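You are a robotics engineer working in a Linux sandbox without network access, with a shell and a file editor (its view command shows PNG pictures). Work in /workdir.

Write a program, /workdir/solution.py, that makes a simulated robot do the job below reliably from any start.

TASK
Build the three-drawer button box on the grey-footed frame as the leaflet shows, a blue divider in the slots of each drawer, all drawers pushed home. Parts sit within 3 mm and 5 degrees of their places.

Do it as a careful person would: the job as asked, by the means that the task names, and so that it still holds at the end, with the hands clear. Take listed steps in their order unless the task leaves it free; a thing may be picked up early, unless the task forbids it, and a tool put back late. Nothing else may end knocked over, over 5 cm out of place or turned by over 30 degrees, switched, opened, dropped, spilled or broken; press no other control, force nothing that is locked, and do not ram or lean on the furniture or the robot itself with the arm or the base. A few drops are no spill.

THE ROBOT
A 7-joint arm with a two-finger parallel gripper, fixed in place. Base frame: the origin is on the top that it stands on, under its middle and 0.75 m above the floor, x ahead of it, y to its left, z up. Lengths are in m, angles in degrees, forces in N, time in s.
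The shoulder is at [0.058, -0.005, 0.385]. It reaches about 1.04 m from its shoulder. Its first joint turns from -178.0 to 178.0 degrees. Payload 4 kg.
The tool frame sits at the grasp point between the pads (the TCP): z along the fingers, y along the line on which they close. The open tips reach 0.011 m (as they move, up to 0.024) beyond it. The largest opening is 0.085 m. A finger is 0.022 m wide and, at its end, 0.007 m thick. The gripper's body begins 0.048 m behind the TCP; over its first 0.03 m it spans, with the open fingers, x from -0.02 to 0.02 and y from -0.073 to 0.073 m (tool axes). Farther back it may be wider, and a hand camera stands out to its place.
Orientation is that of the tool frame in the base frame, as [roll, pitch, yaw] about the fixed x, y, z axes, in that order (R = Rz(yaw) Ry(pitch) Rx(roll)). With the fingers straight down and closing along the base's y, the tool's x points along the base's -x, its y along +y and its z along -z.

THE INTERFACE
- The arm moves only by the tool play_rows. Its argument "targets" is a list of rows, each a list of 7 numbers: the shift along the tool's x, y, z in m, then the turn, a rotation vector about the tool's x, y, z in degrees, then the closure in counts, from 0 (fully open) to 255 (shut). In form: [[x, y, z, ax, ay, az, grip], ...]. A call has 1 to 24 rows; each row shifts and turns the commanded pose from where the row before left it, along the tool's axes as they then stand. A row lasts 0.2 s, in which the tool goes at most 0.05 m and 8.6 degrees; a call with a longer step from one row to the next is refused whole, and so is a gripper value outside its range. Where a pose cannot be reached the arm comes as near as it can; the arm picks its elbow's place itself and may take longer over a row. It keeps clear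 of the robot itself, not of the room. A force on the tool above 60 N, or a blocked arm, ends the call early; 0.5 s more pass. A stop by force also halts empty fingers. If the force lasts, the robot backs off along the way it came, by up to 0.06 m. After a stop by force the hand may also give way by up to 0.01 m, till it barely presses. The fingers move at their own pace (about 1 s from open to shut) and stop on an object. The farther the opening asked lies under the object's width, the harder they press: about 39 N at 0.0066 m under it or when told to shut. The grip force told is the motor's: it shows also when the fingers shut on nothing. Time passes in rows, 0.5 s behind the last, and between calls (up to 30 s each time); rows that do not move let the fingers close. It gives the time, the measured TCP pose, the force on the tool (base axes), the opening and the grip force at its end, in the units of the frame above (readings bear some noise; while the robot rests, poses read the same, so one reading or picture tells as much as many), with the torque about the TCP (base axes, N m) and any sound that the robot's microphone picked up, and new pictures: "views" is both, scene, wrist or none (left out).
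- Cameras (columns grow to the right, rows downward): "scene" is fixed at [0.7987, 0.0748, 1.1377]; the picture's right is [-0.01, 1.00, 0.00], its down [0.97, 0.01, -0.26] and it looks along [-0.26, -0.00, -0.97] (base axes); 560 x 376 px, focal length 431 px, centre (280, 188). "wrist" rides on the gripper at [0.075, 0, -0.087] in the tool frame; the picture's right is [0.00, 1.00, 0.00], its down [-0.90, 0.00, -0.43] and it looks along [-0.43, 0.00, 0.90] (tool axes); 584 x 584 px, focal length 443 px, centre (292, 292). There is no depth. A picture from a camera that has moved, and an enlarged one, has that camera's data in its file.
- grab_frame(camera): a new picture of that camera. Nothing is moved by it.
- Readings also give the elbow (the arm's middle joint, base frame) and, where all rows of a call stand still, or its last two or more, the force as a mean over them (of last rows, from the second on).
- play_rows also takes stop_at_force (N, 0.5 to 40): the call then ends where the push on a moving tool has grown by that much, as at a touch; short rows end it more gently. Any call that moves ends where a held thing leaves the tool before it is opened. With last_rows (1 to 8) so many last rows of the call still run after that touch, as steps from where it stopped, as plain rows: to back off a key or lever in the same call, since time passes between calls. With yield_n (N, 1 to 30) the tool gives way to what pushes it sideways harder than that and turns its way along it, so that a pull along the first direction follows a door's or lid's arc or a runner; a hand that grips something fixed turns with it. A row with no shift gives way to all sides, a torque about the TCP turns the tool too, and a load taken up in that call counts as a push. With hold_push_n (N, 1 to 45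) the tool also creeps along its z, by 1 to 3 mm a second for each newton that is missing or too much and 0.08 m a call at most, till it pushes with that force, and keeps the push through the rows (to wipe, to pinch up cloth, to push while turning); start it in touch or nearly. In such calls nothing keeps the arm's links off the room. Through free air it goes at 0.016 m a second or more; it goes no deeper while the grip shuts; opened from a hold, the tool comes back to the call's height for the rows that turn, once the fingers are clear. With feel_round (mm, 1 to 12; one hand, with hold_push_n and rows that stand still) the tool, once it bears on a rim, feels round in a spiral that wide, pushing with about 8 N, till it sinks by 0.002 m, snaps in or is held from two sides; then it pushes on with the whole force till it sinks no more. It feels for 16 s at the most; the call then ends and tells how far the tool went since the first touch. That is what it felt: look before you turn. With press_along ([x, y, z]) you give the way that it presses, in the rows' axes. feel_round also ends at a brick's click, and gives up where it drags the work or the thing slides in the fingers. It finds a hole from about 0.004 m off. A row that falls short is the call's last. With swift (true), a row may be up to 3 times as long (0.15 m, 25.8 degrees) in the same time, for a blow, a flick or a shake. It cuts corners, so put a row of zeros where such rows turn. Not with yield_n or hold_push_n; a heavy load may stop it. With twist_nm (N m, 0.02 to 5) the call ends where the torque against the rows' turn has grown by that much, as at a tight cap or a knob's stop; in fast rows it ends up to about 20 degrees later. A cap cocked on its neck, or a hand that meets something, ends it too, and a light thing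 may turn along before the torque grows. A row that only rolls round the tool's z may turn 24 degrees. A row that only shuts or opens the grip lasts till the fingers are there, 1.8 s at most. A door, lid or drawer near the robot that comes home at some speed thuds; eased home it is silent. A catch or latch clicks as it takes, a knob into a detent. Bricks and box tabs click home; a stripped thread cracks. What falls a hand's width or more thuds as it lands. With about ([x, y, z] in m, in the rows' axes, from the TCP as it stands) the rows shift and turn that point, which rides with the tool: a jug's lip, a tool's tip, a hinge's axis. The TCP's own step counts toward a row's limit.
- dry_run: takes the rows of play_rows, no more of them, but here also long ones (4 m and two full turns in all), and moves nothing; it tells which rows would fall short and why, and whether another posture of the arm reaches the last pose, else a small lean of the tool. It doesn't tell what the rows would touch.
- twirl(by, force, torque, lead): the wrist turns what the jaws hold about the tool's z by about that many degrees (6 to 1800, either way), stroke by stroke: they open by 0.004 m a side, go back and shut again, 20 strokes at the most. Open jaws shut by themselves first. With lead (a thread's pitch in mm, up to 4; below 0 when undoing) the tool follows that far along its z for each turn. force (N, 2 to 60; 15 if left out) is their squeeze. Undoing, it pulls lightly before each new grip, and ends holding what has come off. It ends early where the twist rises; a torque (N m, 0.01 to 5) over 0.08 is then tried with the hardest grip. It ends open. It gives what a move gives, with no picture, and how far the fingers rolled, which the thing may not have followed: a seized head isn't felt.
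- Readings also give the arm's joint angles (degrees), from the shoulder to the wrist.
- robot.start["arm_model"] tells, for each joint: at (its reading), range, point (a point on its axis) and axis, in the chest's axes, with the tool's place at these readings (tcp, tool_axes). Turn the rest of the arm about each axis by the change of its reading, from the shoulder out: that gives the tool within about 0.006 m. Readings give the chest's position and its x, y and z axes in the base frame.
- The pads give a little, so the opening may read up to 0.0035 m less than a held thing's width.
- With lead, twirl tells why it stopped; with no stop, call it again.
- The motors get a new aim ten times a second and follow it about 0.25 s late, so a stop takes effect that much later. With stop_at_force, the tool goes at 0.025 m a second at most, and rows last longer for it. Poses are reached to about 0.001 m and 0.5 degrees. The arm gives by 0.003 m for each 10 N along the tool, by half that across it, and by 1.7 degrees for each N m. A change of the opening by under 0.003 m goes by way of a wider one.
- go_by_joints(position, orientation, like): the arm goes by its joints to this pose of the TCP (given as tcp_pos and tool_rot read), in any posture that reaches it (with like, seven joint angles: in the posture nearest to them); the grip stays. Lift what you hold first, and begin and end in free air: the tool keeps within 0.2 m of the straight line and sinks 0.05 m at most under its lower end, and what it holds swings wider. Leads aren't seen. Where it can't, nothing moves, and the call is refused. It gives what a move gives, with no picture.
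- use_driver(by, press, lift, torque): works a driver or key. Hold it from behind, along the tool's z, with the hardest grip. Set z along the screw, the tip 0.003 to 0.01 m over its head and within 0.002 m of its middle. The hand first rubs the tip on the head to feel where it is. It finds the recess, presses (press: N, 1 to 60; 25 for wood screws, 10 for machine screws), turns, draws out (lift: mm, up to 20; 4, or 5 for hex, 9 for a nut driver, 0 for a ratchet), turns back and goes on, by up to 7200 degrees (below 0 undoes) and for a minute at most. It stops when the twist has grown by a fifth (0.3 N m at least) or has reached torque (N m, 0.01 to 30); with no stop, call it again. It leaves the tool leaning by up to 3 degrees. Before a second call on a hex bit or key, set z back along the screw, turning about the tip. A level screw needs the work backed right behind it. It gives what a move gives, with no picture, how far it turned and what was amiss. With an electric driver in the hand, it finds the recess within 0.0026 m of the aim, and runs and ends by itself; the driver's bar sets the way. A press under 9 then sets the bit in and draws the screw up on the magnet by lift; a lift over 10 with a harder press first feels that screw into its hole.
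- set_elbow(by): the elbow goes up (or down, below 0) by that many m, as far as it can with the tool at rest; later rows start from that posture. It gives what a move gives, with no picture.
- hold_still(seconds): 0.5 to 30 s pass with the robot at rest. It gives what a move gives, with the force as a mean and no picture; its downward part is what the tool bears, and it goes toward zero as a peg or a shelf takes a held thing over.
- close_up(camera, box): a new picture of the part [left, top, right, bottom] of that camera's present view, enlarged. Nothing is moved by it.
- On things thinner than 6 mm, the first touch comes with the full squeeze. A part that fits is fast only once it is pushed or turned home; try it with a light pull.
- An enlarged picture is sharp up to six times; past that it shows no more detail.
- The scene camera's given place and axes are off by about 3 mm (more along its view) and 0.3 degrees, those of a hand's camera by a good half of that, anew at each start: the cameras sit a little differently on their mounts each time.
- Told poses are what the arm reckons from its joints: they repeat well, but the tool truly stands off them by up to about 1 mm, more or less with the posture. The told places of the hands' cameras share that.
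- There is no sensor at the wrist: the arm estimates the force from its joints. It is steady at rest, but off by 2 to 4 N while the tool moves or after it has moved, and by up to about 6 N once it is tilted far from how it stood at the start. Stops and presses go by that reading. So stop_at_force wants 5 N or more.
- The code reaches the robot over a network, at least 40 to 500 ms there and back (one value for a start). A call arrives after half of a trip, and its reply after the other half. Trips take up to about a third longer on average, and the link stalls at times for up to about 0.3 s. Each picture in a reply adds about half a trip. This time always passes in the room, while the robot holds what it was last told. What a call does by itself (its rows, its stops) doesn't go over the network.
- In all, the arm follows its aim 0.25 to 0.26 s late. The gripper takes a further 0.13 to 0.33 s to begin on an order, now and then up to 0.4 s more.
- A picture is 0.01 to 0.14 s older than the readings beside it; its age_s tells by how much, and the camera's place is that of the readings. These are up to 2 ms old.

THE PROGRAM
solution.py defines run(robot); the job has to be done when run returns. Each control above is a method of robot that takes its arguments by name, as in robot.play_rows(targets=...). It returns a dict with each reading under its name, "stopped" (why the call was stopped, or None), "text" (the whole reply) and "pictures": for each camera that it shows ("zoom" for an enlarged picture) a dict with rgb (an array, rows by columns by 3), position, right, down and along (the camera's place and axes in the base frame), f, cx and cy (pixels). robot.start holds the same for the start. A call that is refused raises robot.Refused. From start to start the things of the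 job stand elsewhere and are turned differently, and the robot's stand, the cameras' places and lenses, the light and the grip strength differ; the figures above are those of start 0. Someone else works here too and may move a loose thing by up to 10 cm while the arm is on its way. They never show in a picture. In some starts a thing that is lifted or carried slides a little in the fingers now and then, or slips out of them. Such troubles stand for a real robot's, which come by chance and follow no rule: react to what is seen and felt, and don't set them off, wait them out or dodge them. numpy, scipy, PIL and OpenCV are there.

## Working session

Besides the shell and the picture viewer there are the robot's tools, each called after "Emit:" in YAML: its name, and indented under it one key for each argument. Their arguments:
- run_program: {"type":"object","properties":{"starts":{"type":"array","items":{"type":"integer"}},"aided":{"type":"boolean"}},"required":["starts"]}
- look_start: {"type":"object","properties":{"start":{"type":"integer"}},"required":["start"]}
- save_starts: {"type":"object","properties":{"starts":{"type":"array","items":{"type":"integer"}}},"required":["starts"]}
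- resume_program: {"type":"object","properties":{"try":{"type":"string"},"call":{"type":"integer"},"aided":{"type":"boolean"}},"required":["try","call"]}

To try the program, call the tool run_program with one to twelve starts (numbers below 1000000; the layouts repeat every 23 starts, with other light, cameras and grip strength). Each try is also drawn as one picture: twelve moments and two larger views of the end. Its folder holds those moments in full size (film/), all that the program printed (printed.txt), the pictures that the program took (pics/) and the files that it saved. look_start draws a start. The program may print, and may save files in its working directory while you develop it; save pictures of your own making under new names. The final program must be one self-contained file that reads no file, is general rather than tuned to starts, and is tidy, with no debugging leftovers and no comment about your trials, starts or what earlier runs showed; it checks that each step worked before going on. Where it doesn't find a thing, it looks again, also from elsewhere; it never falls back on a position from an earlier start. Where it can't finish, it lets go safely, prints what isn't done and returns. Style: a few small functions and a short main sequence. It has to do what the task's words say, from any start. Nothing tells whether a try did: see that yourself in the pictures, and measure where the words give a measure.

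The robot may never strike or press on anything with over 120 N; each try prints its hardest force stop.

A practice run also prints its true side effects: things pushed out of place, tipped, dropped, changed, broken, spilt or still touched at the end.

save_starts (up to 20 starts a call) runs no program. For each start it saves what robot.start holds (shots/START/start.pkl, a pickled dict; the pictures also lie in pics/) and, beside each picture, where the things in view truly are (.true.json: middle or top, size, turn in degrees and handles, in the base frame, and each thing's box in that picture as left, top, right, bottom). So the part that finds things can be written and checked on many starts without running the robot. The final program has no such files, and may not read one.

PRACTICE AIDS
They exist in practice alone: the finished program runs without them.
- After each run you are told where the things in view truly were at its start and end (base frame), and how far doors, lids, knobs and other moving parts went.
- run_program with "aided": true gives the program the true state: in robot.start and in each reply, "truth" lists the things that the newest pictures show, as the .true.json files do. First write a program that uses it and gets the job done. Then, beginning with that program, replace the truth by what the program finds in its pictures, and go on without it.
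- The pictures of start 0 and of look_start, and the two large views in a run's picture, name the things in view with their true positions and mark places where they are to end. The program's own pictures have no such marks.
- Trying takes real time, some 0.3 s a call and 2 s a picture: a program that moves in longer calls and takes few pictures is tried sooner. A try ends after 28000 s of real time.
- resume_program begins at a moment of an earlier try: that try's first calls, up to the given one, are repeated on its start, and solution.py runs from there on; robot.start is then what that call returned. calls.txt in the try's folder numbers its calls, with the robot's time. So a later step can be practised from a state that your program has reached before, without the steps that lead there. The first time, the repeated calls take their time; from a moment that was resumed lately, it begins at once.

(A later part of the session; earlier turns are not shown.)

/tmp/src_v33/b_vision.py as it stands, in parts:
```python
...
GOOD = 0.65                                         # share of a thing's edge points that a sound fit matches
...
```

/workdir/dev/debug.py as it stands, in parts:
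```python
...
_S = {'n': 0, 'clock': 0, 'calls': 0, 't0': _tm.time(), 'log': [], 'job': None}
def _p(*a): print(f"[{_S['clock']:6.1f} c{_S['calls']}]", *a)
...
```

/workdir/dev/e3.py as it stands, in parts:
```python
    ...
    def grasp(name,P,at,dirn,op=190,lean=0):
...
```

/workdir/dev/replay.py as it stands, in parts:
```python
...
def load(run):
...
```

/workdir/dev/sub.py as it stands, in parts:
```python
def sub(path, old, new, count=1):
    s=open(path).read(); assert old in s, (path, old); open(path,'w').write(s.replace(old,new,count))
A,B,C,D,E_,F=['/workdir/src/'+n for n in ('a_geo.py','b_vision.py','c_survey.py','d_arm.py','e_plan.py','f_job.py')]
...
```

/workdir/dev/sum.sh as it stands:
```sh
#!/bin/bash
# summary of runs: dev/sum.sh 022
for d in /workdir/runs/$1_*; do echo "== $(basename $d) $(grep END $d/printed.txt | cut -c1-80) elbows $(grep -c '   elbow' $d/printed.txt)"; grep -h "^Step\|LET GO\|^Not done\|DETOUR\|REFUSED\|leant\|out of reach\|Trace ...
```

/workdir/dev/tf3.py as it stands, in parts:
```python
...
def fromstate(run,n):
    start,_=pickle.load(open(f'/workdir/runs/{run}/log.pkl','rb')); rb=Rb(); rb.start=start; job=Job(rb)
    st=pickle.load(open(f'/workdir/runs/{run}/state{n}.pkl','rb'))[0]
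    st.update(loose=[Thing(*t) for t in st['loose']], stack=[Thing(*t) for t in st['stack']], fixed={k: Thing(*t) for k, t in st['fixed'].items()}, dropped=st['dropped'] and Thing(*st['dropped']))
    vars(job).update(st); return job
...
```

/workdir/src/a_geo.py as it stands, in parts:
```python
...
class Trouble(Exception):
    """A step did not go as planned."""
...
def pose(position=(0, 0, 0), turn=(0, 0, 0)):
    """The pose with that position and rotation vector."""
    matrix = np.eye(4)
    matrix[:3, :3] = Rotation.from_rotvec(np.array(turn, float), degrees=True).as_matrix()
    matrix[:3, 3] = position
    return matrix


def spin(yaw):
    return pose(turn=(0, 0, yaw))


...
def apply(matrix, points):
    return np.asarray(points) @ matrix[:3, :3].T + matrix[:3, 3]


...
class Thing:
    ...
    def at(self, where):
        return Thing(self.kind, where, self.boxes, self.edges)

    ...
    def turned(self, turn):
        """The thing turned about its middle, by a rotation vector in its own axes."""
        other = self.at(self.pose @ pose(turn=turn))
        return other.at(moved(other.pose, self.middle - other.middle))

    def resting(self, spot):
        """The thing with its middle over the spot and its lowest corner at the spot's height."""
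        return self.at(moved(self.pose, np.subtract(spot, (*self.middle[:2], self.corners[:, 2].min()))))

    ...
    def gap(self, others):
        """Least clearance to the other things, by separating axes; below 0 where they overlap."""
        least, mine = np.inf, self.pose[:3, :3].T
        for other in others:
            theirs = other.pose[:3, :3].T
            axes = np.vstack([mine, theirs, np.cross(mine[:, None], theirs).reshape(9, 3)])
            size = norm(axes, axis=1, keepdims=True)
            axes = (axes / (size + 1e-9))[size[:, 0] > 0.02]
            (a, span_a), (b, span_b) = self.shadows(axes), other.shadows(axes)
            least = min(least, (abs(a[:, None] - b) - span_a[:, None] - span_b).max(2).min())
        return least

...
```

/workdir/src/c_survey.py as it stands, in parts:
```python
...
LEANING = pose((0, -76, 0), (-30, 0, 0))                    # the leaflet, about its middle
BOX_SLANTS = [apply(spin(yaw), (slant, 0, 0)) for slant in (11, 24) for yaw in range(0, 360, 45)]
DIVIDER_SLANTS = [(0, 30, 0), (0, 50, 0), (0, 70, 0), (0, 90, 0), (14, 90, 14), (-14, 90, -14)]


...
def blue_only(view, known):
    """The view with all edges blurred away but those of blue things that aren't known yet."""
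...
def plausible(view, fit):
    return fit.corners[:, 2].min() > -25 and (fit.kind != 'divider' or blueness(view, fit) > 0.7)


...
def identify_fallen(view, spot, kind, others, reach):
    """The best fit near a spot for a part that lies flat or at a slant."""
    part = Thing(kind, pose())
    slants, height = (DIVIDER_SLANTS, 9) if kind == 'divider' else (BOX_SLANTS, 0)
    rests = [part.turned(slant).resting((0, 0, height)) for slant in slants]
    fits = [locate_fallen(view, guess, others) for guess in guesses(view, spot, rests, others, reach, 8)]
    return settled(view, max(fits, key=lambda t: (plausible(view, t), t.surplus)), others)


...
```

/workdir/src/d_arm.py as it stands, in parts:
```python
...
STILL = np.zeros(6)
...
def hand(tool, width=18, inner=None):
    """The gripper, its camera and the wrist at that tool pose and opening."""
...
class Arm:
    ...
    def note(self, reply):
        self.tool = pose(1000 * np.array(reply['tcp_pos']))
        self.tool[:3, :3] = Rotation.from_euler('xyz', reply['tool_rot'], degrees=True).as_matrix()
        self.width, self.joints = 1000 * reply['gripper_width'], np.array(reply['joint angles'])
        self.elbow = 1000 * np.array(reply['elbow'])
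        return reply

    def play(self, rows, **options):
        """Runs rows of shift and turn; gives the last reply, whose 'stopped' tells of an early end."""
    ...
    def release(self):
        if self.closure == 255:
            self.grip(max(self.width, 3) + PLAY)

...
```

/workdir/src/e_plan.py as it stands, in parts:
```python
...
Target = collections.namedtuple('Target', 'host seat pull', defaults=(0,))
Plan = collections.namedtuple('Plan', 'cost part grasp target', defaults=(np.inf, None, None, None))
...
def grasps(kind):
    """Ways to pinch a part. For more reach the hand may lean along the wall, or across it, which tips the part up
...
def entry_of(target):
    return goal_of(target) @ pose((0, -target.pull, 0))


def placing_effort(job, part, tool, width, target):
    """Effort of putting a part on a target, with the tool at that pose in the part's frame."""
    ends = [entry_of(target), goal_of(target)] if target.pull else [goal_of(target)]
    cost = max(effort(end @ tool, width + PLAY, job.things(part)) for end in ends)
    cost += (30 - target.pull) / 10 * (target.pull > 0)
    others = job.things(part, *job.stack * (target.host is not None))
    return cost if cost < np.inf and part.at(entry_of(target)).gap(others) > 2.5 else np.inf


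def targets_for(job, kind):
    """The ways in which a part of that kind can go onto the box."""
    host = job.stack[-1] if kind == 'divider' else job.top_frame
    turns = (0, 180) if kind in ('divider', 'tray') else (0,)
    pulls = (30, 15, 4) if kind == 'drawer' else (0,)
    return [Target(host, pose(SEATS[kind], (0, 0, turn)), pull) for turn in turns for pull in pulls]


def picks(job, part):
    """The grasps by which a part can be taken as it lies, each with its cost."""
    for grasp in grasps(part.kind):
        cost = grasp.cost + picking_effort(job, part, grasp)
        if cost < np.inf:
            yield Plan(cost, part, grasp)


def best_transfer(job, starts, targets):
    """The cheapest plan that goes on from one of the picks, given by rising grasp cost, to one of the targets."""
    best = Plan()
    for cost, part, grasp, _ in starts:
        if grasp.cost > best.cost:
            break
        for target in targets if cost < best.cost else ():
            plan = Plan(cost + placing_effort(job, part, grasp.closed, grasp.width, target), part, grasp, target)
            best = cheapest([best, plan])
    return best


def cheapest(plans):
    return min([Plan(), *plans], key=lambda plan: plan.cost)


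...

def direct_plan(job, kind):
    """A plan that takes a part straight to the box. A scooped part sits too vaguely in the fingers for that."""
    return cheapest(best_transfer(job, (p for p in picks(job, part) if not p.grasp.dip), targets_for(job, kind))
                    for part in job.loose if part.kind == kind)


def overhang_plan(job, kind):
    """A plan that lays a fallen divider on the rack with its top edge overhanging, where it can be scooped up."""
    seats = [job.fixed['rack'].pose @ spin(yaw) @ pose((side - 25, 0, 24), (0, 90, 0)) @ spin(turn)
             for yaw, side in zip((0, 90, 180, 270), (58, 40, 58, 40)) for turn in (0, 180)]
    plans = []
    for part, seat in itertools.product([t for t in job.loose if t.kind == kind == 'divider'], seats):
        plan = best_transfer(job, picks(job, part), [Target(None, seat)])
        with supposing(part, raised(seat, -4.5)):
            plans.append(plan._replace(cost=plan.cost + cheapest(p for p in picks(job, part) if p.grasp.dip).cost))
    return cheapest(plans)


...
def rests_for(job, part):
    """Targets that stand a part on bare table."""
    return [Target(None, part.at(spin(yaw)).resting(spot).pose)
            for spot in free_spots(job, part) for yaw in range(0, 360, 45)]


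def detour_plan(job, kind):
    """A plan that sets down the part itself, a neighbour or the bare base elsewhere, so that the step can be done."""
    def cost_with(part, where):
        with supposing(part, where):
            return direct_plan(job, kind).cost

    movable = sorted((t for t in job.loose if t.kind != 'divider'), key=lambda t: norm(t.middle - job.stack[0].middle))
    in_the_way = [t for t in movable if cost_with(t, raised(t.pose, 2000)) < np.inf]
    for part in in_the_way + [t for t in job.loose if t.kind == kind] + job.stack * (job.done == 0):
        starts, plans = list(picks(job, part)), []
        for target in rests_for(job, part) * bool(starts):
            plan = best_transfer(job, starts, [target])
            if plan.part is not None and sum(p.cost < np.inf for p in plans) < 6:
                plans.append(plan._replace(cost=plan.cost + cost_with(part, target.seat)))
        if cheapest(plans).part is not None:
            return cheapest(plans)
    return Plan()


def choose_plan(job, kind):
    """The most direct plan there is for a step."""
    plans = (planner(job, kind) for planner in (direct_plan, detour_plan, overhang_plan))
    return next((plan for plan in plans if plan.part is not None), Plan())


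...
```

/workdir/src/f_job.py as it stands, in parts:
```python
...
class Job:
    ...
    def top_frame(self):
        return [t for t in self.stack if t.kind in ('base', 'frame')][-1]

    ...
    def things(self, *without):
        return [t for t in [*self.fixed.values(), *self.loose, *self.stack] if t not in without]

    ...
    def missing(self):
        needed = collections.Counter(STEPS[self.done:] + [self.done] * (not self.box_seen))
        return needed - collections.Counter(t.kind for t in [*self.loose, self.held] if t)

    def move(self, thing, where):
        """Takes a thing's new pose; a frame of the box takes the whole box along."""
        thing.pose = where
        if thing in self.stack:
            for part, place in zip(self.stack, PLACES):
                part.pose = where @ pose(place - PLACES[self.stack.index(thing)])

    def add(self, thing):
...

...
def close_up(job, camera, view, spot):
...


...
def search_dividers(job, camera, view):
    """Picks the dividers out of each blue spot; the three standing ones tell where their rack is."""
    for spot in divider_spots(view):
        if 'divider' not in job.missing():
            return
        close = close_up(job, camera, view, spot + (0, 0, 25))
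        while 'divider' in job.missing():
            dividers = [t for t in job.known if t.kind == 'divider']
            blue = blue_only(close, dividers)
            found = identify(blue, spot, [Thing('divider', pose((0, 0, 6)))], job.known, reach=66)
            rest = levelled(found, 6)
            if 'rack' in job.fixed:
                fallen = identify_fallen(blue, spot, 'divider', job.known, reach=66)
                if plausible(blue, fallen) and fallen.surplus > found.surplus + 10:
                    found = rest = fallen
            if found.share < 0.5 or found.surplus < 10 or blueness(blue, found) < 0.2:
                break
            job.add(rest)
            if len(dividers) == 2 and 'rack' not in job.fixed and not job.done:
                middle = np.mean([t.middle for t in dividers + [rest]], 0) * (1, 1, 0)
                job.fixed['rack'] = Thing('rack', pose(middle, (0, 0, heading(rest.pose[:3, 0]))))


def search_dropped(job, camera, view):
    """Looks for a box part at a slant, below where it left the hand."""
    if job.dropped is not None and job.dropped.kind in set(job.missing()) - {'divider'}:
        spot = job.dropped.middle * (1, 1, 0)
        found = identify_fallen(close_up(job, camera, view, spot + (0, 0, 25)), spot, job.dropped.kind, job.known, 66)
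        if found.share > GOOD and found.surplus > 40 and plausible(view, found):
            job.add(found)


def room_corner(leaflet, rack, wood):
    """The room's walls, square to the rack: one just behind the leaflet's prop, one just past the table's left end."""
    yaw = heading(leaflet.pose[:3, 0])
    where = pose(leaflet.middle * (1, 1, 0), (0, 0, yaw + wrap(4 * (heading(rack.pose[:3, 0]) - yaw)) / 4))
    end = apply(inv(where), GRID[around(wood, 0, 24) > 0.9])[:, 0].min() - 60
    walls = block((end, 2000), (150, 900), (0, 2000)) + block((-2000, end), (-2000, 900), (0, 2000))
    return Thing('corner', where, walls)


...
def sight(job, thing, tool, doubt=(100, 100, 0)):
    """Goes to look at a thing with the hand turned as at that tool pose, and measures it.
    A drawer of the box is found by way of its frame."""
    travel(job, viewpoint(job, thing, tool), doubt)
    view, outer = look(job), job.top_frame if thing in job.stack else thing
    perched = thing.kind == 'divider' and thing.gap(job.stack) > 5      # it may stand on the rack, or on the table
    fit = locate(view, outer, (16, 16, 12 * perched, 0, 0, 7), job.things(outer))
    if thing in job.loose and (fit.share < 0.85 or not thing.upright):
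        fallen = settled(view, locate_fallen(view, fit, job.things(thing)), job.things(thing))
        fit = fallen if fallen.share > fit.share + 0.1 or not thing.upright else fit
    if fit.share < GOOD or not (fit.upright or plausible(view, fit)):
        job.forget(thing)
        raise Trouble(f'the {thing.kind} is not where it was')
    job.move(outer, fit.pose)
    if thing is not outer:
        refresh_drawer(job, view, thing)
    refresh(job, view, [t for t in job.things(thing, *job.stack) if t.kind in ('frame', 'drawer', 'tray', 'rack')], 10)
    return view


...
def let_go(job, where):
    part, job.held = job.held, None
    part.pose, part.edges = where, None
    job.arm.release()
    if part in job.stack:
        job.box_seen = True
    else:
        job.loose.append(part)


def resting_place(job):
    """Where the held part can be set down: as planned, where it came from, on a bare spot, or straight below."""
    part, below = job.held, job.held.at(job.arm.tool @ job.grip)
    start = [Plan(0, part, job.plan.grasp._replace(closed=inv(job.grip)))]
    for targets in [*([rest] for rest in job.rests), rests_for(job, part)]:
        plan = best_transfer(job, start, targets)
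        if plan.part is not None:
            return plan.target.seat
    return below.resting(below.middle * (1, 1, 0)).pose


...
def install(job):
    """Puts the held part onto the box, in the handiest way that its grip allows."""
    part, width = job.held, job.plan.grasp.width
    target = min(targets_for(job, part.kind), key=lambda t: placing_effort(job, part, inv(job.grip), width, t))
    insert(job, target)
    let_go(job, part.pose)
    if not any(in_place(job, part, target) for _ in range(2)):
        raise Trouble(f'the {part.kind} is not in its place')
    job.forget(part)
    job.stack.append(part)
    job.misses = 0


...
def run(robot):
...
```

View /tmp/m132.png

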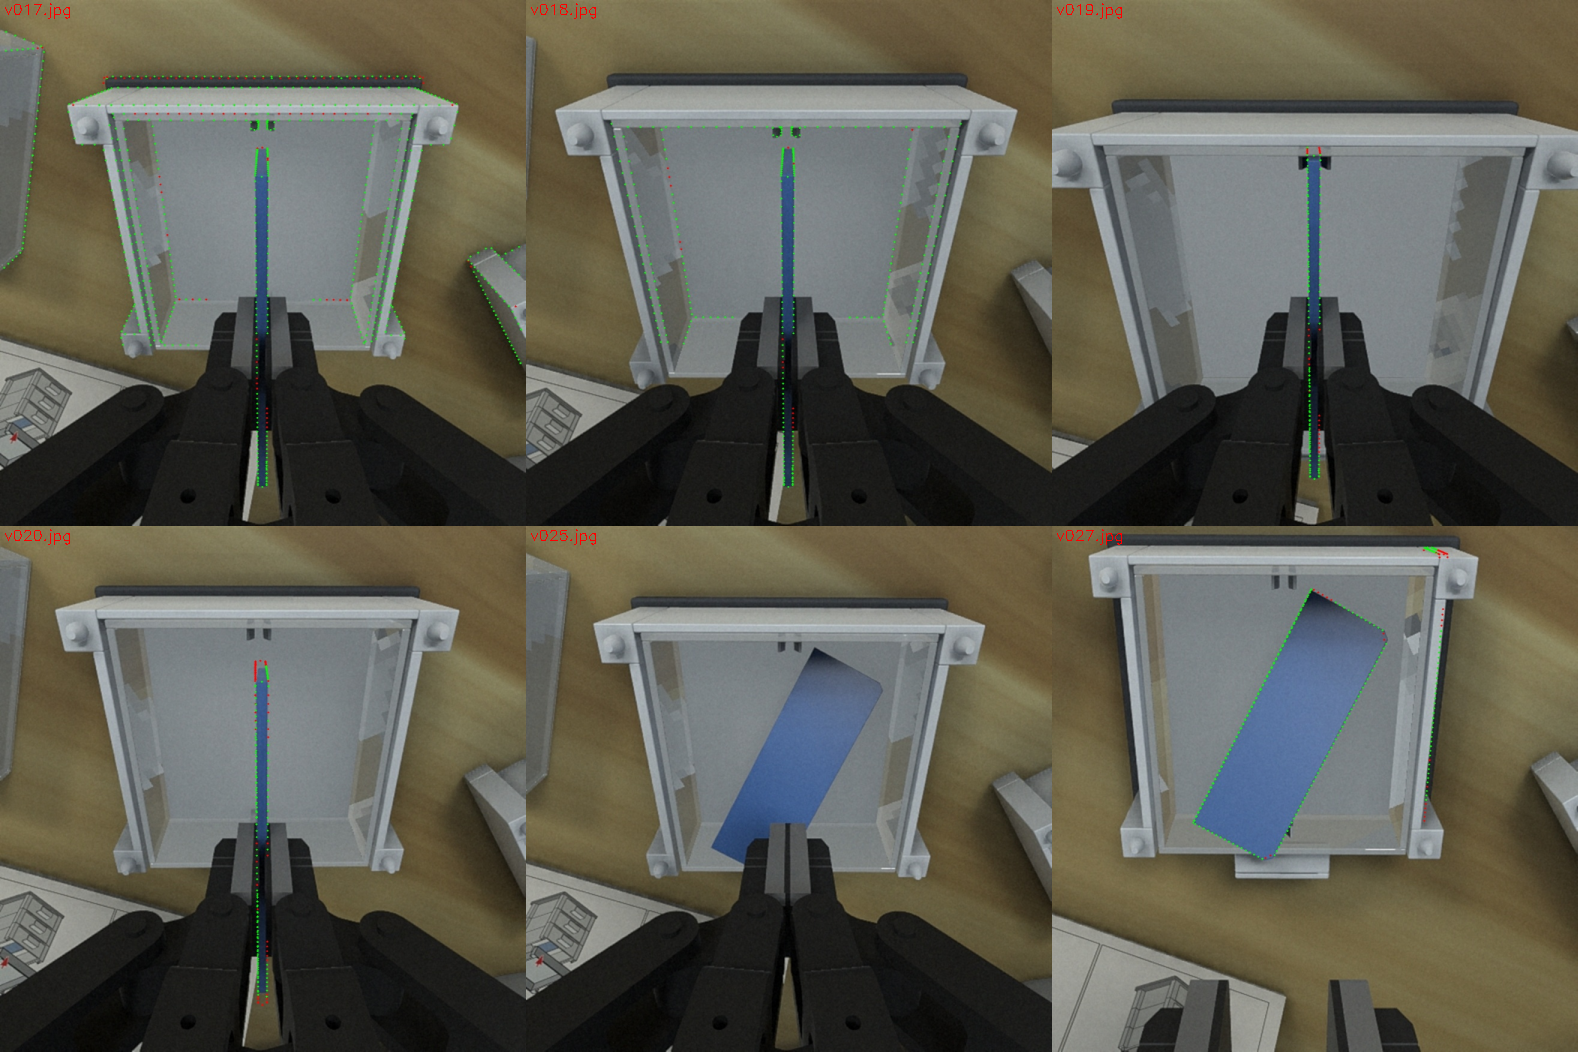

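```bash
cd /workdir && cp -r src /tmp/src_v35 && cat dev/tf2.py dev/load.py dev/build.sh && cat > /tmp/prof.py <<'EOF'
import sys
sys.argv=['x']
exec(open("/workdir/dev/tf3.py").read().rsplit("if __name__",1)[0])
import cProfile,pstats
job=fromstate('035_start27',126)
for t in job.loose: print(t.kind,t.middle,t.pose[2,:3])
t0=time.time(); p=direct_plan(job,'divider'); print('direct',time.time()-t0,p.cost)
print(len(grasps('divider')),len(grasps('drawer')),len(grasps('frame')))
cProfile.run("direct_plan(job,'divider')",'/tmp/prof.out')
pstats.Stats('/tmp/prof.out').sort_stats('cumtime').print_stats(18)
for d in [t for t in job.loose if t.kind=='divider']:
    t0=time.time(); ps=list(picks(job,d)); print(d.middle,len(ps),sum(p.grasp.dip>0 for p in ps),sum(p.grasp.width>3 for p in ps),time.time()-t0)
EOF
timeout 500 python3 /tmp/prof.py
```

```text
"""Offline: can a flat divider near the rack be planned for, with the box built up to the last divider?"""
exec(open('/workdir/dev/tp1.py').read().split("if __name__")[0])
def endstate(s):
    job=mkjob(s)
    for kind in STEPS[:7]:
        p=[t for t in job.loose if t.kind==kind][0]
        job.wood=np.where(norm((GRID-p.middle)[...,:2],axis=2)<100,1,job.wood).astype(np.float32)
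        job.forget(p); p.pose=goal_of(targets_for(job,kind)[0]); job.stack.append(p)
    return job,[t for t in job.loose if t.kind=='divider'][0]
def chain(job,d):
    out=[]
    for _ in range(5):
        for pl in (direct_plan,detour_plan,overhang_plan):
            p=pl(job,'divider')
            if p.part is not None: break
        else: return out+['NONE']
        out.append(pl.__name__[:3]+('S' if p.grasp.dip else 'W' if p.grasp.width>3 else '')+' '+desc(p))
        if pl is direct_plan: return out
        p.part.pose=raised(p.target.seat,-3.5*(pl is overhang_plan))
    return out+['LOOP']
if __name__=='__main__':
  for s in map(int,sys.argv[1:]):
    job,d=endstate(s); rack=job.fixed['rack']; rng=np.random.default_rng(s); t0=time.time()
    for k in range(4):
        while True:
            xy=rng.uniform(-1,1,2)*((55,35) if k<2 else (130,110)); yaw=rng.normal(0,25)+180*rng.integers(2)
            d.pose=rack.pose@d.at(spin(yaw)@pose(turn=(0,rng.choice([90,-90]),0))).resting((*xy,18*(k<2))).pose
            if k<2 or d.gap(job.things(d))>1: break
        print(s,f'r {norm((d.middle-SHOULDER)[:2]):.0f} z {d.middle[2]:.0f}',' | '.join(chain(job,d)),f'{time.time()-t0:.1f}s'); t0=time.time()
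import glob,pickle,json,time,sys
for _f in sorted(glob.glob('/workdir/src/*.py')): exec(compile(open(_f).read(),_f,'exec'))
np.set_printoptions(suppress=True,precision=1,linewidth=200)
KN={'grey-footed drawer frame':'base','white drawer frame':'frame','white top tray':'tray','frosted drawer':'drawer','blue divider':'divider'}
#!/bin/bash
cd /workdir; cat src/*.py > solution.py; [ "$1" = final ] || cat dev/debug.py $1 >> solution.py; python3 -c "import solution" && wc -l solution.py; rm -rf __pycache__
tray [ 149.6 -261.3   13. ] [-0.  0.  1.]
drawer [790.5 275.5  21.5] [0. 0. 1.]
frame [ 438.1 -125.    27.8] [-0. -0.  1.]
drawer [492.9 266.9  20. ] [0. 0. 1.]
frame [268.3 -64.   27.3] [-0. -0.  1.]
divider [662.8 386.4  25. ] [-0.  0.  1.]
divider [382.4 117.8  38. ] [-0.9  0.3 -0.1]
divider [598.4 311.4  23.4] [-1. -0. -0.]
direct 5.1779844760894775 inf
1694 368 530
Thu Dec 24 00:03:10 2026    /tmp/prof.out

         7716214 function calls (7656757 primitive calls) in 7.435 seconds

   Ordered by: cumulative time
   List reduced from 101 to 18 due to restriction <18>

   ncalls  tottime  percall  cumtime  percall filename:lineno(function)
        1    0.000    0.000    7.436    7.436 {built-in method builtins.exec}
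        1    0.000    0.000    7.436    7.436 <string>:1(<module>)
        1    0.000    0.000    7.436    7.436 /workdir/src/e_plan.py:135(direct_plan)
    901/1    0.002    0.000    7.436    7.436 /workdir/src/e_plan.py:124(cheapest)
        4    0.000    0.000    7.436    1.859 /workdir/src/e_plan.py:137(<genexpr>)
        3    0.005    0.002    7.436    2.479 /workdir/src/e_plan.py:112(best_transfer)
     5568    0.008    0.000    6.759    0.001 /workdir/src/e_plan.py:61(effort)
     4182    0.977    0.000    6.560    0.002 /workdir/src/a_geo.py:171(gap)
68873/11948    0.019    0.000    6.339    0.001 {built-in method builtins.min}
     5060    0.009    0.000    6.332    0.001 /workdir/src/e_plan.py:66(<genexpr>)
      455    0.008    0.000    4.200    0.009 /workdir/src/e_plan.py:104(picks)
     5082    0.012    0.000    4.191    0.001 /workdir/src/e_plan.py:70(picking_effort)
      900    0.007    0.000    3.224    0.004 /workdir/src/e_plan.py:87(placing_effort)
4841/3209    0.002    0.000    2.895    0.001 {built-in method builtins.max}
     1800    0.003    0.000    2.893    0.002 /workdir/src/e_plan.py:90(<genexpr>)
   116132    1.130    0.000    1.610    0.000 /workdir/src/a_geo.py:183(shadows)


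[662.8 386.4  25. ] 400 0 0 2.301408290863037
[382.4 117.8  38. ] 19 0 19 0.13051700592041016
[598.4 311.4  23.4] 33 2 31 0.3077731132507324
```

```bash
cd /workdir && for r in 030 031 032 033; do dev/sum.sh $r | cut -c1-170 | grep -v DETOUR | uniq -c | head -70; done
```

```text
      1 == 030_start7 [ 731.7 c102] END real 691 done 7 elbows 2
     12 Step 8: the divider lies otherwise than it seemed
      1 == 031_start7 [ 637.0 c83] END real 223 done 9 elbows 3
      1 == 032_start0 [ 680.2 c370] END real 741 done 9 elbows 11
      1 Step 4: stopped in row 7: the held thing left the tool
      1 Step 4: the drawer has moved in the fingers
      1 [ 457.2 c254] LET GO ON PURPOSE divider [554.1 257.6 233.6]
      1 Step 8: let go on purpose
      1 Step 8: the divider is not where it was
      1 == 032_start11 [ 566.8 c305] END real 629 done 9 elbows 7
      1 [  96.9 c49] LET GO ON PURPOSE divider [336.2 148.8 138. ]
      1 Step 2: let go on purpose
      1 == 032_start13 [ 558.5 c297] END real 663 done 9 elbows 12
      1 Step 3: the frame is not where it was
      1 [ 301.4 c149] LET GO ON PURPOSE divider [501.  237.1 186.6]
      1 Step 5: let go on purpose
      1 == 032_start2 [ 670.0 c349] END real 715 done 9 elbows 16
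      1 [ 404.0 c219] LET GO ON PURPOSE divider [596.5 229.4 233.6]
      1 Step 8: let go on purpose
      1 Step 9: the tray is not where it was
      1 Step 9: the tray has moved in the fingers
      1 == 032_start20 [ 855.1 c394] END real 873 done 9 elbows 14
      1 [ 290.5 c135] LET GO ON PURPOSE divider [248.3 567.7 187.6]
      1 Step 5: let go on purpose
      1 Step 6: the frame is not where it was
      2 Step 6: the frame has moved in the fingers
      1 Step 8: the divider did not go home
      1 == 032_start6 [ 582.8 c300] END real 649 done 7 elbows 7
      1 Step 6: the fingers met something on the way to the frame
      1 Step 6: the frame is not where it was
      1 [ 431.6 c229] LET GO ON PURPOSE divider [639.1 362.4 234.3]
      1 Step 8: let go on purpose
      1 Step 8: the divider lies otherwise than it seemed
      1 Step 8: the divider is out of reach
      1 Step 8: the divider lies otherwise than it seemed
      1 Step 8: the divider is out of reach
      1 Step 8: the divider lies otherwise than it seemed
      1 Step 8: the divider is out of reach
      1 Step 8: the divider lies otherwise than it seemed
      1 Step 8: the divider is out of reach
      1 Step 8: the divider lies otherwise than it seemed
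      1 Step 8: the divider is out of reach
      1 Step 8: the divider lies otherwise than it seemed
      1 Step 8: the divider is out of reach
      1 Not done: divider, tray
      1 == 033_start1 [1357.7 c699] END real 1827 done 9 elbows 8
      1 [   1.1 c2] REFUSED go_by_joints it found no way there; nothing moved
      1 [  48.9 c27] LET GO ON PURPOSE drawer [454.7  54.1 133.6]
      1 Step 1: let go on purpose
      4 Step 1: the fingers met something on the way to the drawer
      1 Step 1: the drawer lies otherwise than it seemed
      1 Step 1: the fingers did not close on the drawer as they should
      1 [ 198.7 c94] REFUSED go_by_joints it found no way there; nothing moved
      1 [ 222.4 c111] REFUSED go_by_joints it found no way there; nothing moved
      1 Step 1: the base is not where it was
      1 Step 1: the drawer has moved in the fingers
      2 Step 1: the drawer is not where it was
      1 [ 520.5 c250] REFUSED go_by_joints it found no way there; nothing moved
      1 [ 544.1 c266] REFUSED go_by_joints it found no way there; nothing moved
      3 Step 1: the drawer did not go home
      1 [1164.8 c595] LET GO ON PURPOSE divider [526.5  88.  238.6]
      1 Step 8: let go on purpose
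      1 [1303.7 c666] LET GO ON PURPOSE tray [369.9  16.1 221.5]
      1 Step 9: let go on purpose
      1 == 033_start10 [ 727.1 c357] END real 916 done 9 elbows 9
      1 [ 197.9 c99] LET GO ON PURPOSE drawer [451.6 140.7 194.2]
      1 Step 4: let go on purpose
      1 [ 284.9 c143] LET GO ON PURPOSE divider [542.6 255.2 186.2]
      1 Step 5: let go on purpose
      1 [ 672.1 c325] LET GO ON PURPOSE tray [341.7  28.7 217.7]
      1 Step 9: let go on purpose
      1 == 033_start14 [ 874.1 c446] END real 1043 done 9 elbows 14
      1 Step 1: the drawer has moved in the fingers
      1 Step 1: the fingers did not close on the drawer as they should
      1 [ 146.7 c77] LET GO ON PURPOSE divider [253.2 395.7 137.9]
      1 Step 2: let go on purpose
      1 [ 270.9 c151] LET GO ON PURPOSE drawer [345.9 441.2 183. ]
      1 Step 4: let go on purpose
      1 Step 8: the divider is not where it was
      1 Step 8: the divider lies otherwise than it seemed
      1 [ 822.8 c414] LET GO ON PURPOSE tray [398.4 107.  217.9]
      1 Step 9: let go on purpose
      1 == 033_start19 [ 371.1 c138] END real 563 done 0 elbows 3
      1 Step 1: the fingers did not close on the drawer as they should
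      1 [ 149.2 c52]    TEXT ['the wrist leant on something, up to 20 N']
      1 [ 150.5 c53]    TEXT ['the wrist leant on something, up to 51 N']
      1 [ 151.4 c54]    TEXT ['the wrist leant on something, up to 51 N']
      1 [ 153.3 c55]    TEXT ['the wrist leant on something, up to 67 N']
      1 Step 1: stopped in row 4: the arm was blocked (hand on something outside)
      1 [ 161.7 c57]    TEXT ['the wrist leant on something, up to 37 N']
      1 [ 163.0 c58]    TEXT ['the wrist leant on something, up to 54 N']
      1 [ 163.9 c59]    TEXT ['the wrist leant on something, up to 42 N']
      1 [ 165.7 c60]    TEXT ['the wrist leant on something, up to 64 N']
      1 Step 1: stopped in row 4: the arm was blocked (hand on something outside)
      1 [ 166.8 c61]    TEXT ['the wrist leant on something, up to 4 N']
      1 [ 174.6 c62]    TEXT ['the wrist leant on something, up to 14 N']
      1 [ 175.9 c63]    TEXT ['the wrist leant on something, up to 33 N']
      1 [ 176.8 c64]    TEXT ['the wrist leant on something, up to 33 N']
      1 [ 178.7 c65]    TEXT ['the wrist leant on something, up to 79 N']
      1 Step 1: stopped in row 4: the arm was blocked (hand on something outside)
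      1 [ 179.8 c66]    TEXT ['the wrist leant on something, up to 6 N']
      1 [ 187.2 c67]    TEXT ['the wrist leant on something, up to 27 N']
      1 [ 188.6 c68]    TEXT ['the wrist leant on something, up to 59 N']
      1 [ 189.5 c69]    TEXT ['the wrist leant on something, up to 60 N']
      1 [ 191.2 c70]    TEXT ['the wrist leant on something, up to 70 N']
      1 Step 1: stopped in row 3: the arm was blocked (hand on something outside)
      1 [ 200.4 c72]    TEXT ['the wrist leant on something, up to 16 N']
      1 [ 201.7 c73]    TEXT ['the wrist leant on something, up to 53 N']
      1 [ 202.6 c74]    TEXT ['the wrist leant on something, up to 53 N']
      1 [ 204.4 c75]    TEXT ['the wrist leant on something, up to 89 N']
      1 Step 1: stopped in row 4: the arm was blocked (hand on something outside)
      1 [ 213.4 c77]    TEXT ['the wrist leant on something, up to 17 N']
      1 [ 214.7 c78]    TEXT ['the wrist leant on something, up to 44 N']
      1 [ 215.6 c79]    TEXT ['the wrist leant on something, up to 44 N']
      1 [ 217.4 c80]    TEXT ['the wrist leant on something, up to 66 N']
```

```bash
cd /workdir && cat dev/sub.py dev/tp1.py && cat > /tmp/ed1.py <<'EOF'
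exec(open('/workdir/dev/sub.py').read())
sub(A, """        least, mine = np.inf, self.pose[:3, :3].T
        for other in others:
            theirs = other.pose[:3, :3].T
            axes = np.vstack([mine, theirs, np.cross(mine[:, None], theirs).reshape(9, 3)])
""", """        least, mine = np.inf, self.pose[:3, :3].T
        across = np.cross(mine[:, None], np.eye(3))
        for other in others:
            theirs = other.pose[:3, :3].T
            axes = np.concatenate([mine, theirs, *(theirs @ across)])
""")
sub(E_, """    cost += (30 - target.pull) / 10 * (target.pull > 0)
    others = job.things(part, *job.stack * (target.host is not None))
    return cost if cost < np.inf and part.at(entry_of(target)).gap(others) > 2.5 else np.inf
""", """    return cost + (30 - target.pull) / 10 * (target.pull > 0)


def has_room(job, part, target):
    return part.at(entry_of(target)).gap(job.things(part, *job.stack * (target.host is not None))) > 2.5
""")
sub(E_, """def best_transfer(job, starts, targets):
    \"\"\"The cheapest plan that goes on from one of the picks, given by rising grasp cost, to one of the targets.\"\"\"
    best = Plan()
    for cost, part, grasp, _ in starts:
""", """def best_transfer(job, part, starts, targets):
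    \"\"\"The cheapest plan that goes on from one of a part's picks, given by rising grasp cost, to one of the targets.\"\"\"
    best, targets = Plan(), [target for target in targets if has_room(job, part, target)]
    for cost, _, grasp, _ in starts if targets else ():
""")
sub(E_, """def direct_plan(job, kind):
    \"\"\"A plan that takes a part straight to the box. A scooped part sits too vaguely in the fingers for that.\"\"\"
    return cheapest(best_transfer(job, (p for p in picks(job, part) if not p.grasp.dip), targets_for(job, kind))
                    for part in job.loose if part.kind == kind)
""", """def to_box(job, part):
    \"\"\"A plan that takes a part straight to the box. A scooped part sits too vaguely in the fingers for that.\"\"\"
    return best_transfer(job, part, (p for p in picks(job, part) if not p.grasp.dip), targets_for(job, part.kind))


def direct_plan(job, kind):
    return cheapest(to_box(job, part) for part in job.loose if part.kind == kind)
""")
sub(E_, """    for part, seat in itertools.product([t for t in job.loose if t.kind == kind == 'divider'], seats):
        plan = best_transfer(job, picks(job, part), [Target(None, seat)])
""", """    for part, seat in itertools.product([t for t in job.loose if t.kind == kind == 'divider' and not t.upright], seats):
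        plan = best_transfer(job, part, picks(job, part), [Target(None, seat)])
""")
sub(E_, """            plan = best_transfer(job, starts, [target])
""", """            plan = best_transfer(job, part, starts, [target])
""")
sub(G if False else F, """def resting_place(job):
    \"\"\"Where the held part can be set down: as planned, where it came from, on a bare spot, or straight below.\"\"\"
    part, below = job.held, job.held.at(job.arm.tool @ job.grip)
    start = [Plan(0, part, job.plan.grasp._replace(closed=inv(job.grip)))]
    for targets in [*([rest] for rest in job.rests), rests_for(job, part)]:
        plan = best_transfer(job, start, targets)
        if plan.part is not None:
            return plan.target.seat
""", """def handiest(job, targets):
    \"\"\"The target that suits the held part best as it sits in the fingers, if any does.\"\"\"
    start = Plan(0, job.held, job.plan.grasp._replace(closed=inv(job.grip)))
    return best_transfer(job, job.held, [start], targets).target


def resting_place(job):
    \"\"\"Where the held part can be set down: as planned, where it came from, on a bare spot, or straight below.\"\"\"
    for targets in [*([rest] for rest in job.rests), rests_for(job, job.held)]:
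        if target := handiest(job, targets):
            return target.seat
    below = job.held.at(job.arm.tool @ job.grip)
""")
sub(F, """    part, width = job.held, job.plan.grasp.width
    target = min(targets_for(job, part.kind), key=lambda t: placing_effort(job, part, inv(job.grip), width, t))
""", """    part, target = job.held, handiest(job, targets_for(job, job.held.kind)) or job.plan.target
""")
EOF
grep -n "^A\|^B\|^F\|^G\|paths" dev/sub.py
```

```text
def sub(path, old, new, count=1):
    s=open(path).read(); assert old in s, (path, old); open(path,'w').write(s.replace(old,new,count))
A,B,C,D,E_,F=['/workdir/src/'+n for n in ('a_geo.py','b_vision.py','c_survey.py','d_arm.py','e_plan.py','f_job.py')]
G='/workdir/dev/debug.py'
exec(open('dev/load.py').read())
class Rb: pass
def mkjob(s):
    d=pickle.load(open(f'shots/{s}/start.pkl','rb')); rb=Rb(); rb.start=d
    job=Job(rb); p=d['pictures']['scene']
    w=pose(1000*np.asarray(p['position'])); w[:3,:3]=Rotation.from_matrix(np.array([p['right'],p['down'],p['along']]).T).as_matrix()
    v=View(p,w); job.fixed['leaflet']=find_leaflet(v).grown(8); job.wood=table_maps(v,0)[0]
    for t in json.load(open(f'shots/{s}/pics/000_scene.true.json'))['things']:
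        k=KN.get(t['name'])
        if not k: continue
        P=pose((t['centre'][0]*1000,t['centre'][1]*1000,0),(0,0,t['yaw']))@pose({'base':(0,-2,8),'drawer':(0,9,0),'divider':(0,0,6)}.get(k,(0,0,0)))
        if k=='base': job.stack=[Thing(k,P)]; job.box_seen=True
        else: job.loose.append(Thing(k,P))
    dv=[t for t in job.loose if t.kind=='divider']
    job.fixed['rack']=Thing('rack',raised(dv[1].pose,-6))
    job.fixed['corner']=room_corner(job.fixed['leaflet'],job.fixed['rack'],job.wood)
    return job
def lean(g): return round(np.degrees(np.arcsin(g[2,0])))
def desc(p):
    g=p.grasp; roll=g.roll; l=lean(g.closed)
    return f'{p.cost:.1f}'+(f' L{l}' if l else '')+(f' R{roll:.0f}' if roll>1 else '')+(f' p{p.target.pull}' if 0<p.target.pull<30 else '')
def sim(job):
    out=[]
    for kind in STEPS:
        p=direct_plan(job,kind); pre=''
        if p.cost==np.inf:
            q=detour_plan(job,kind)
            if q.cost<np.inf:
                pre=f'[move {q.part.kind} {desc(q)} to {q.target.seat[:2,3]}] '; q.part.pose=q.target.seat; p=direct_plan(job,kind)
        if p.cost==np.inf: p=Plan(0,[t for t in job.loose if t.kind==kind][0],None,targets_for(job,kind)[0]); out.append(f'{kind[:3]} ***NONE***')
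        else: out.append(f'{pre}{kind[:3]} {desc(p)}')
        cell=norm((GRID-p.part.middle)[...,:2],axis=2)<100; job.wood=np.where(cell,1,job.wood).astype(np.float32)
        job.forget(p.part); p.part.pose=goal_of(p.target); job.stack.append(p.part)
    return out
if __name__=='__main__':
    t0=time.time(); print({k:len(grasps(k)) for k in WALLS},time.time()-t0)
    for s in map(int,sys.argv[1:]):
        job=mkjob(s); t0=time.time()
        print(s,' | '.join(sim(job)),f'{time.time()-t0:.1f}s')
3:A,B,C,D,E_,F=['/workdir/src/'+n for n in ('a_geo.py','b_vision.py','c_survey.py','d_arm.py','e_plan.py','f_job.py')]
4:G='/workdir/dev/debug.py'
```

```bash
cd /workdir && sed -i 's/sub(G if False else F/sub(F/' /tmp/ed1.py && python3 /tmp/ed1.py && cat > /tmp/ed2.py <<'EOF'
exec(open('/workdir/dev/sub.py').read())
sub(C, """BOX_SLANTS = [apply(spin(yaw), (slant, 0, 0)) for slant in (11, 24) for yaw in range(0, 360, 45)]
DIVIDER_SLANTS = [(0, 30, 0), (0, 50, 0), (0, 70, 0), (0, 90, 0), (14, 90, 14), (-14, 90, -14)]
""", """BOX_SLANTS = [(0, 0, 0)] + [apply(spin(yaw), (slant, 0, 0)) for slant in (11, 24) for yaw in range(0, 360, 45)]
DIVIDER_SLANTS = [(0, slant, 0) for slant in (0, 30, 50, 70, 90)] + [(14, 90, 14), (-14, 90, -14)]
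""")
sub(C, """    rests = [part.turned(slant).resting((0, 0, height)) for slant in slants]
""", """    rests = [part.turned(slant).resting((0, 0, spot[2] + height)) for slant in slants]
""")
sub(F, """            if 'rack' in job.fixed:
                fallen""", """            if 'rack' in job.fixed and found.share < 0.85:
                fallen""")
sub(F, """def search_dropped(job, camera, view):
    \"\"\"Looks for a box part at a slant, below where it left the hand.\"\"\"
    if job.dropped is not None and job.dropped.kind in set(job.missing()) - {'divider'}:
        spot = job.dropped.middle * (1, 1, 0)
        found = identify_fallen(close_up(job, camera, view, spot + (0, 0, 25)), spot, job.dropped.kind, job.known, 66)
        if found.share > GOOD and found.surplus > 40 and plausible(view, found):
            job.add(found)
""", """def search_dropped(job, camera, view):
    \"\"\"Looks for the part that last left the hand: at a slant on the table below, and on the box if that is near.\"\"\"
    part, fits = job.dropped, []
    if part is None or part.kind not in job.missing():
        return
    near = norm((part.middle - job.top_frame.middle)[:2]) < 150
    spots = [apply(job.top_frame.pose, (0, 0, height)) for height in (4, 44)] * int(near)
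    for spot in spots + [part.middle * (1, 1, 0)] * (part.kind != 'divider'):
        close = close_up(job, camera, view, spot + (0, 0, 25))
        if part.kind == 'divider':
            close = blue_only(close, [t for t in job.known if t.kind == 'divider'])
        fit = identify_fallen(close, spot, part.kind, job.known, reach=66)
        if fit.share > GOOD and fit.surplus > 40 and plausible(close, fit) and fit.gap(job.stack) > -12:
            fits.append(fit)
    if fits:
        job.add(max(fits, key=lambda t: t.surplus))
""")
sub(F, """    part.pose, part.edges = where, None
    job.arm.release()
""", """    part.pose, part.edges, job.dropped = where, None, part.at(where)
    job.arm.release()
""")
sub(E_, """    \"\"\"Targets that stand a part on bare table.\"\"\"
    return [Target(None, part.at(spin(yaw)).resting(spot).pose)
            for spot in free_spots(job, part) for yaw in range(0, 360, 45)]
""", """    \"\"\"Targets that stand a part on bare table; a divider may also lie there.\"\"\"
    slants = (0, 90, -90) if part.kind == 'divider' else (0,)
    return [Target(None, part.at(spin(yaw) @ pose(turn=(0, slant, 0))).resting(spot).pose)
            for spot in free_spots(job, part) for slant in slants for yaw in range(0, 360, 45)]
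""")
sub(E_, """def choose_plan(job, kind):
    \"\"\"The most direct plan there is for a step.\"\"\"
    plans = (planner(job, kind) for planner in (direct_plan, detour_plan, overhang_plan))
    return next((plan for plan in plans if plan.part is not None), Plan())
""", """def holder_of(job, part):
    \"\"\"What a loose part lies in or on: a part of the box or, if it is a divider, any other.\"\"\"
    others = [t for t in (job.known if part.kind == 'divider' else job.stack) if t.kind != 'divider']
    under = [t for t in others if abs(apply(inv(t.pose), part.middle)[:2]).max() < 60]
    return max(under, key=lambda t: t.pose[2, 3], default=None)


def strays(job):
    return [part for part in job.loose if holder_of(job, part)]


def clearing_plan(job, kind):
    \"\"\"A plan that takes a stray part to its seat if that is the step, or else to the table.\"\"\"
    part = strays(job)[0]
    plan = to_box(job, part) if part.kind == kind else Plan()
    return plan if plan.part else best_transfer(job, part, picks(job, part), rests_for(job, part))


def choose_plan(job, kind):
    \"\"\"The most direct plan there is for a step; stray parts come first.\"\"\"
    planners = [clearing_plan] if strays(job) else [direct_plan, detour_plan, overhang_plan]
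    return next((plan for plan in (planner(job, kind) for planner in planners) if plan.part), Plan())
""")
EOF
python3 /tmp/ed2.py && cat > /tmp/prof.py <<'EOF'
import sys
sys.argv=['x']
exec(open("/workdir/dev/tf3.py").read().rsplit("if __name__",1)[0])
grasps('divider');grasps('drawer');grasps('frame');grasps('tray')
for n in (101,126,248,264,278,279):
    job=fromstate('035_start27',n)
    print(n,[(t.middle,t.pose[2,:3]) for t in job.loose if t.kind=='divider'])
    t0=time.time(); p=choose_plan(job,'divider'); print('   plan',round(time.time()-t0,1),p.cost,p.part and (p.part.middle,p.grasp.width,p.target.host and 'box',p.target.seat[:3,3]))
EOF
timeout 550 python3 /tmp/prof.py
```

```text
101 [(array([662.8, 386.4,  25. ]), array([-0.,  0.,  1.])), (array([566.7,  58.1,   3. ]), array([-1., -0.,  0.]))]
   plan 0.5 5.501144358117756 (array([662.8, 386.4,  25. ]), 3, 'box', array([0., 0., 3.]))
126 [(array([662.8, 386.4,  25. ]), array([-0.,  0.,  1.])), (array([382.4, 117.8,  38. ]), array([-0.9,  0.3, -0.1])), (array([598.4, 311.4,  23.4]), array([-1., -0., -0.]))]
   plan 1.0 2.920463598072831 (array([382.4, 117.8,  38. ]), 38, None, array([521. ,  60. ,   1.5]))
248 [(array([577.6, 293.2,   3.7]), array([-1.,  0.,  0.]))]
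   plan 5.2 inf None
264 [(array([577.6, 293.2,   3.7]), array([-1.,  0.,  0.])), (array([663.4, 380.3,  23.1]), array([-0.2,  0.3,  0.9])), (array([663.9, 376.2,  23.1]), array([0., 0., 1.]))]
   plan 3.6 14.013980630331343 (array([663.4, 380.3,  23.1]), 3, 'box', array([0., 0., 3.]))
278 [(array([577.6, 293.2,   3.7]), array([-1.,  0.,  0.])), (array([664. , 376.4,  22.4]), array([ 0., -0.,  1.])), (array([663.9, 376.2,  23.1]), array([0., 0., 1.]))]
   plan 27.1 inf None
279 [(array([664. , 376.4,  22.4]), array([ 0., -0.,  1.])), (array([663.9, 376.2,  23.1]), array([0., 0., 1.]))]
   plan 19.1 inf None
```

```bash
cd /workdir && cat > /tmp/ed3.py <<'EOF'
exec(open('/workdir/dev/sub.py').read())
sub(F, """    job.move(outer, fit.pose)
    if thing is not outer:
""", """    job.move(outer, fit.pose)
    job.loose = [t for t in job.loose if t is thing or t.kind != thing.kind or norm(t.middle - thing.middle) > 15]
    if thing is not outer:
""")
EOF
python3 /tmp/ed3.py && cat > dev/sab2.py <<'EOF'

# ---- practice only: lets go of chosen parts above the box, to exercise the search and the pick-up there
import json as _js
def _maybe(job, where):
    arm = job.arm
    if 'drops' not in _S:
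        spec = _S['spec'] = _js.load(open('/workdir/dev/sab2.json'))
        rng = _S['rng'] = np.random.default_rng(int(arm.robot.start['pictures']['scene']['rgb'].sum()) + spec.get('seed', 0))
        _S['drops'] = {int(s): [str(rng.choice(spec['where'])) for _ in range(spec.get('repeat', 1))] for group, n in spec['groups'] for s in rng.choice(group, n, replace=False)}
        _p('LET-GO PLAN', _S['drops'])
    todo = _S['drops'].get(job.done)
    if job.held is not None and job.plan.target.host in job.stack and todo and todo[-1] == where:
        todo.pop(); rng = _S['rng']
        turn = [0, 0, 0, *rng.normal(0, 2, 2), rng.normal(0, 3)]; shift = [*rng.normal(0, .004, 2), 0, 0, 0, 0]
        arm.note(arm.robot.play_rows(targets=[[*map(float, np.clip(turn, -4.5, 4.5)), 255]] * 2 + [[*map(float, shift), 255]] + [[*map(float, shift), 225]] * 3)); arm.play([STILL])
        _p('LET GO ON PURPOSE', where, job.held.kind, arm.tool[:3, 3]); raise Trouble('let go on purpose')
_look0 = look
def look(job):
    if _sy._getframe(1).f_code.co_name == 'sight': _maybe(job, 'view')
    if _sy._getframe(1).f_code.co_name == 'insert' and _sy._getframe(2).f_code.co_name == 'g' and not _S.get('in'): _maybe(job, 'pre')
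    return _look0(job)
_attempt1 = attempt
def attempt(job, kind):
    if job.done >= _S.get('spec', {}).get('until', 9): raise SystemExit if 0 else Trouble('enough')
    return _attempt1(job, kind)
EOF
sed -i "s/raise SystemExit if 0 else Trouble('enough')/return None/; s/ and _sy._getframe(2).f_code.co_name == 'g' and not _S.get('in')//" dev/sab2.py
echo '{"groups":[[[1],1]],"where":["view","pre"],"repeat":3,"until":2}' > dev/sab2.json; dev/build.sh dev/sab2.py
```

```text
1591 solution.py
```

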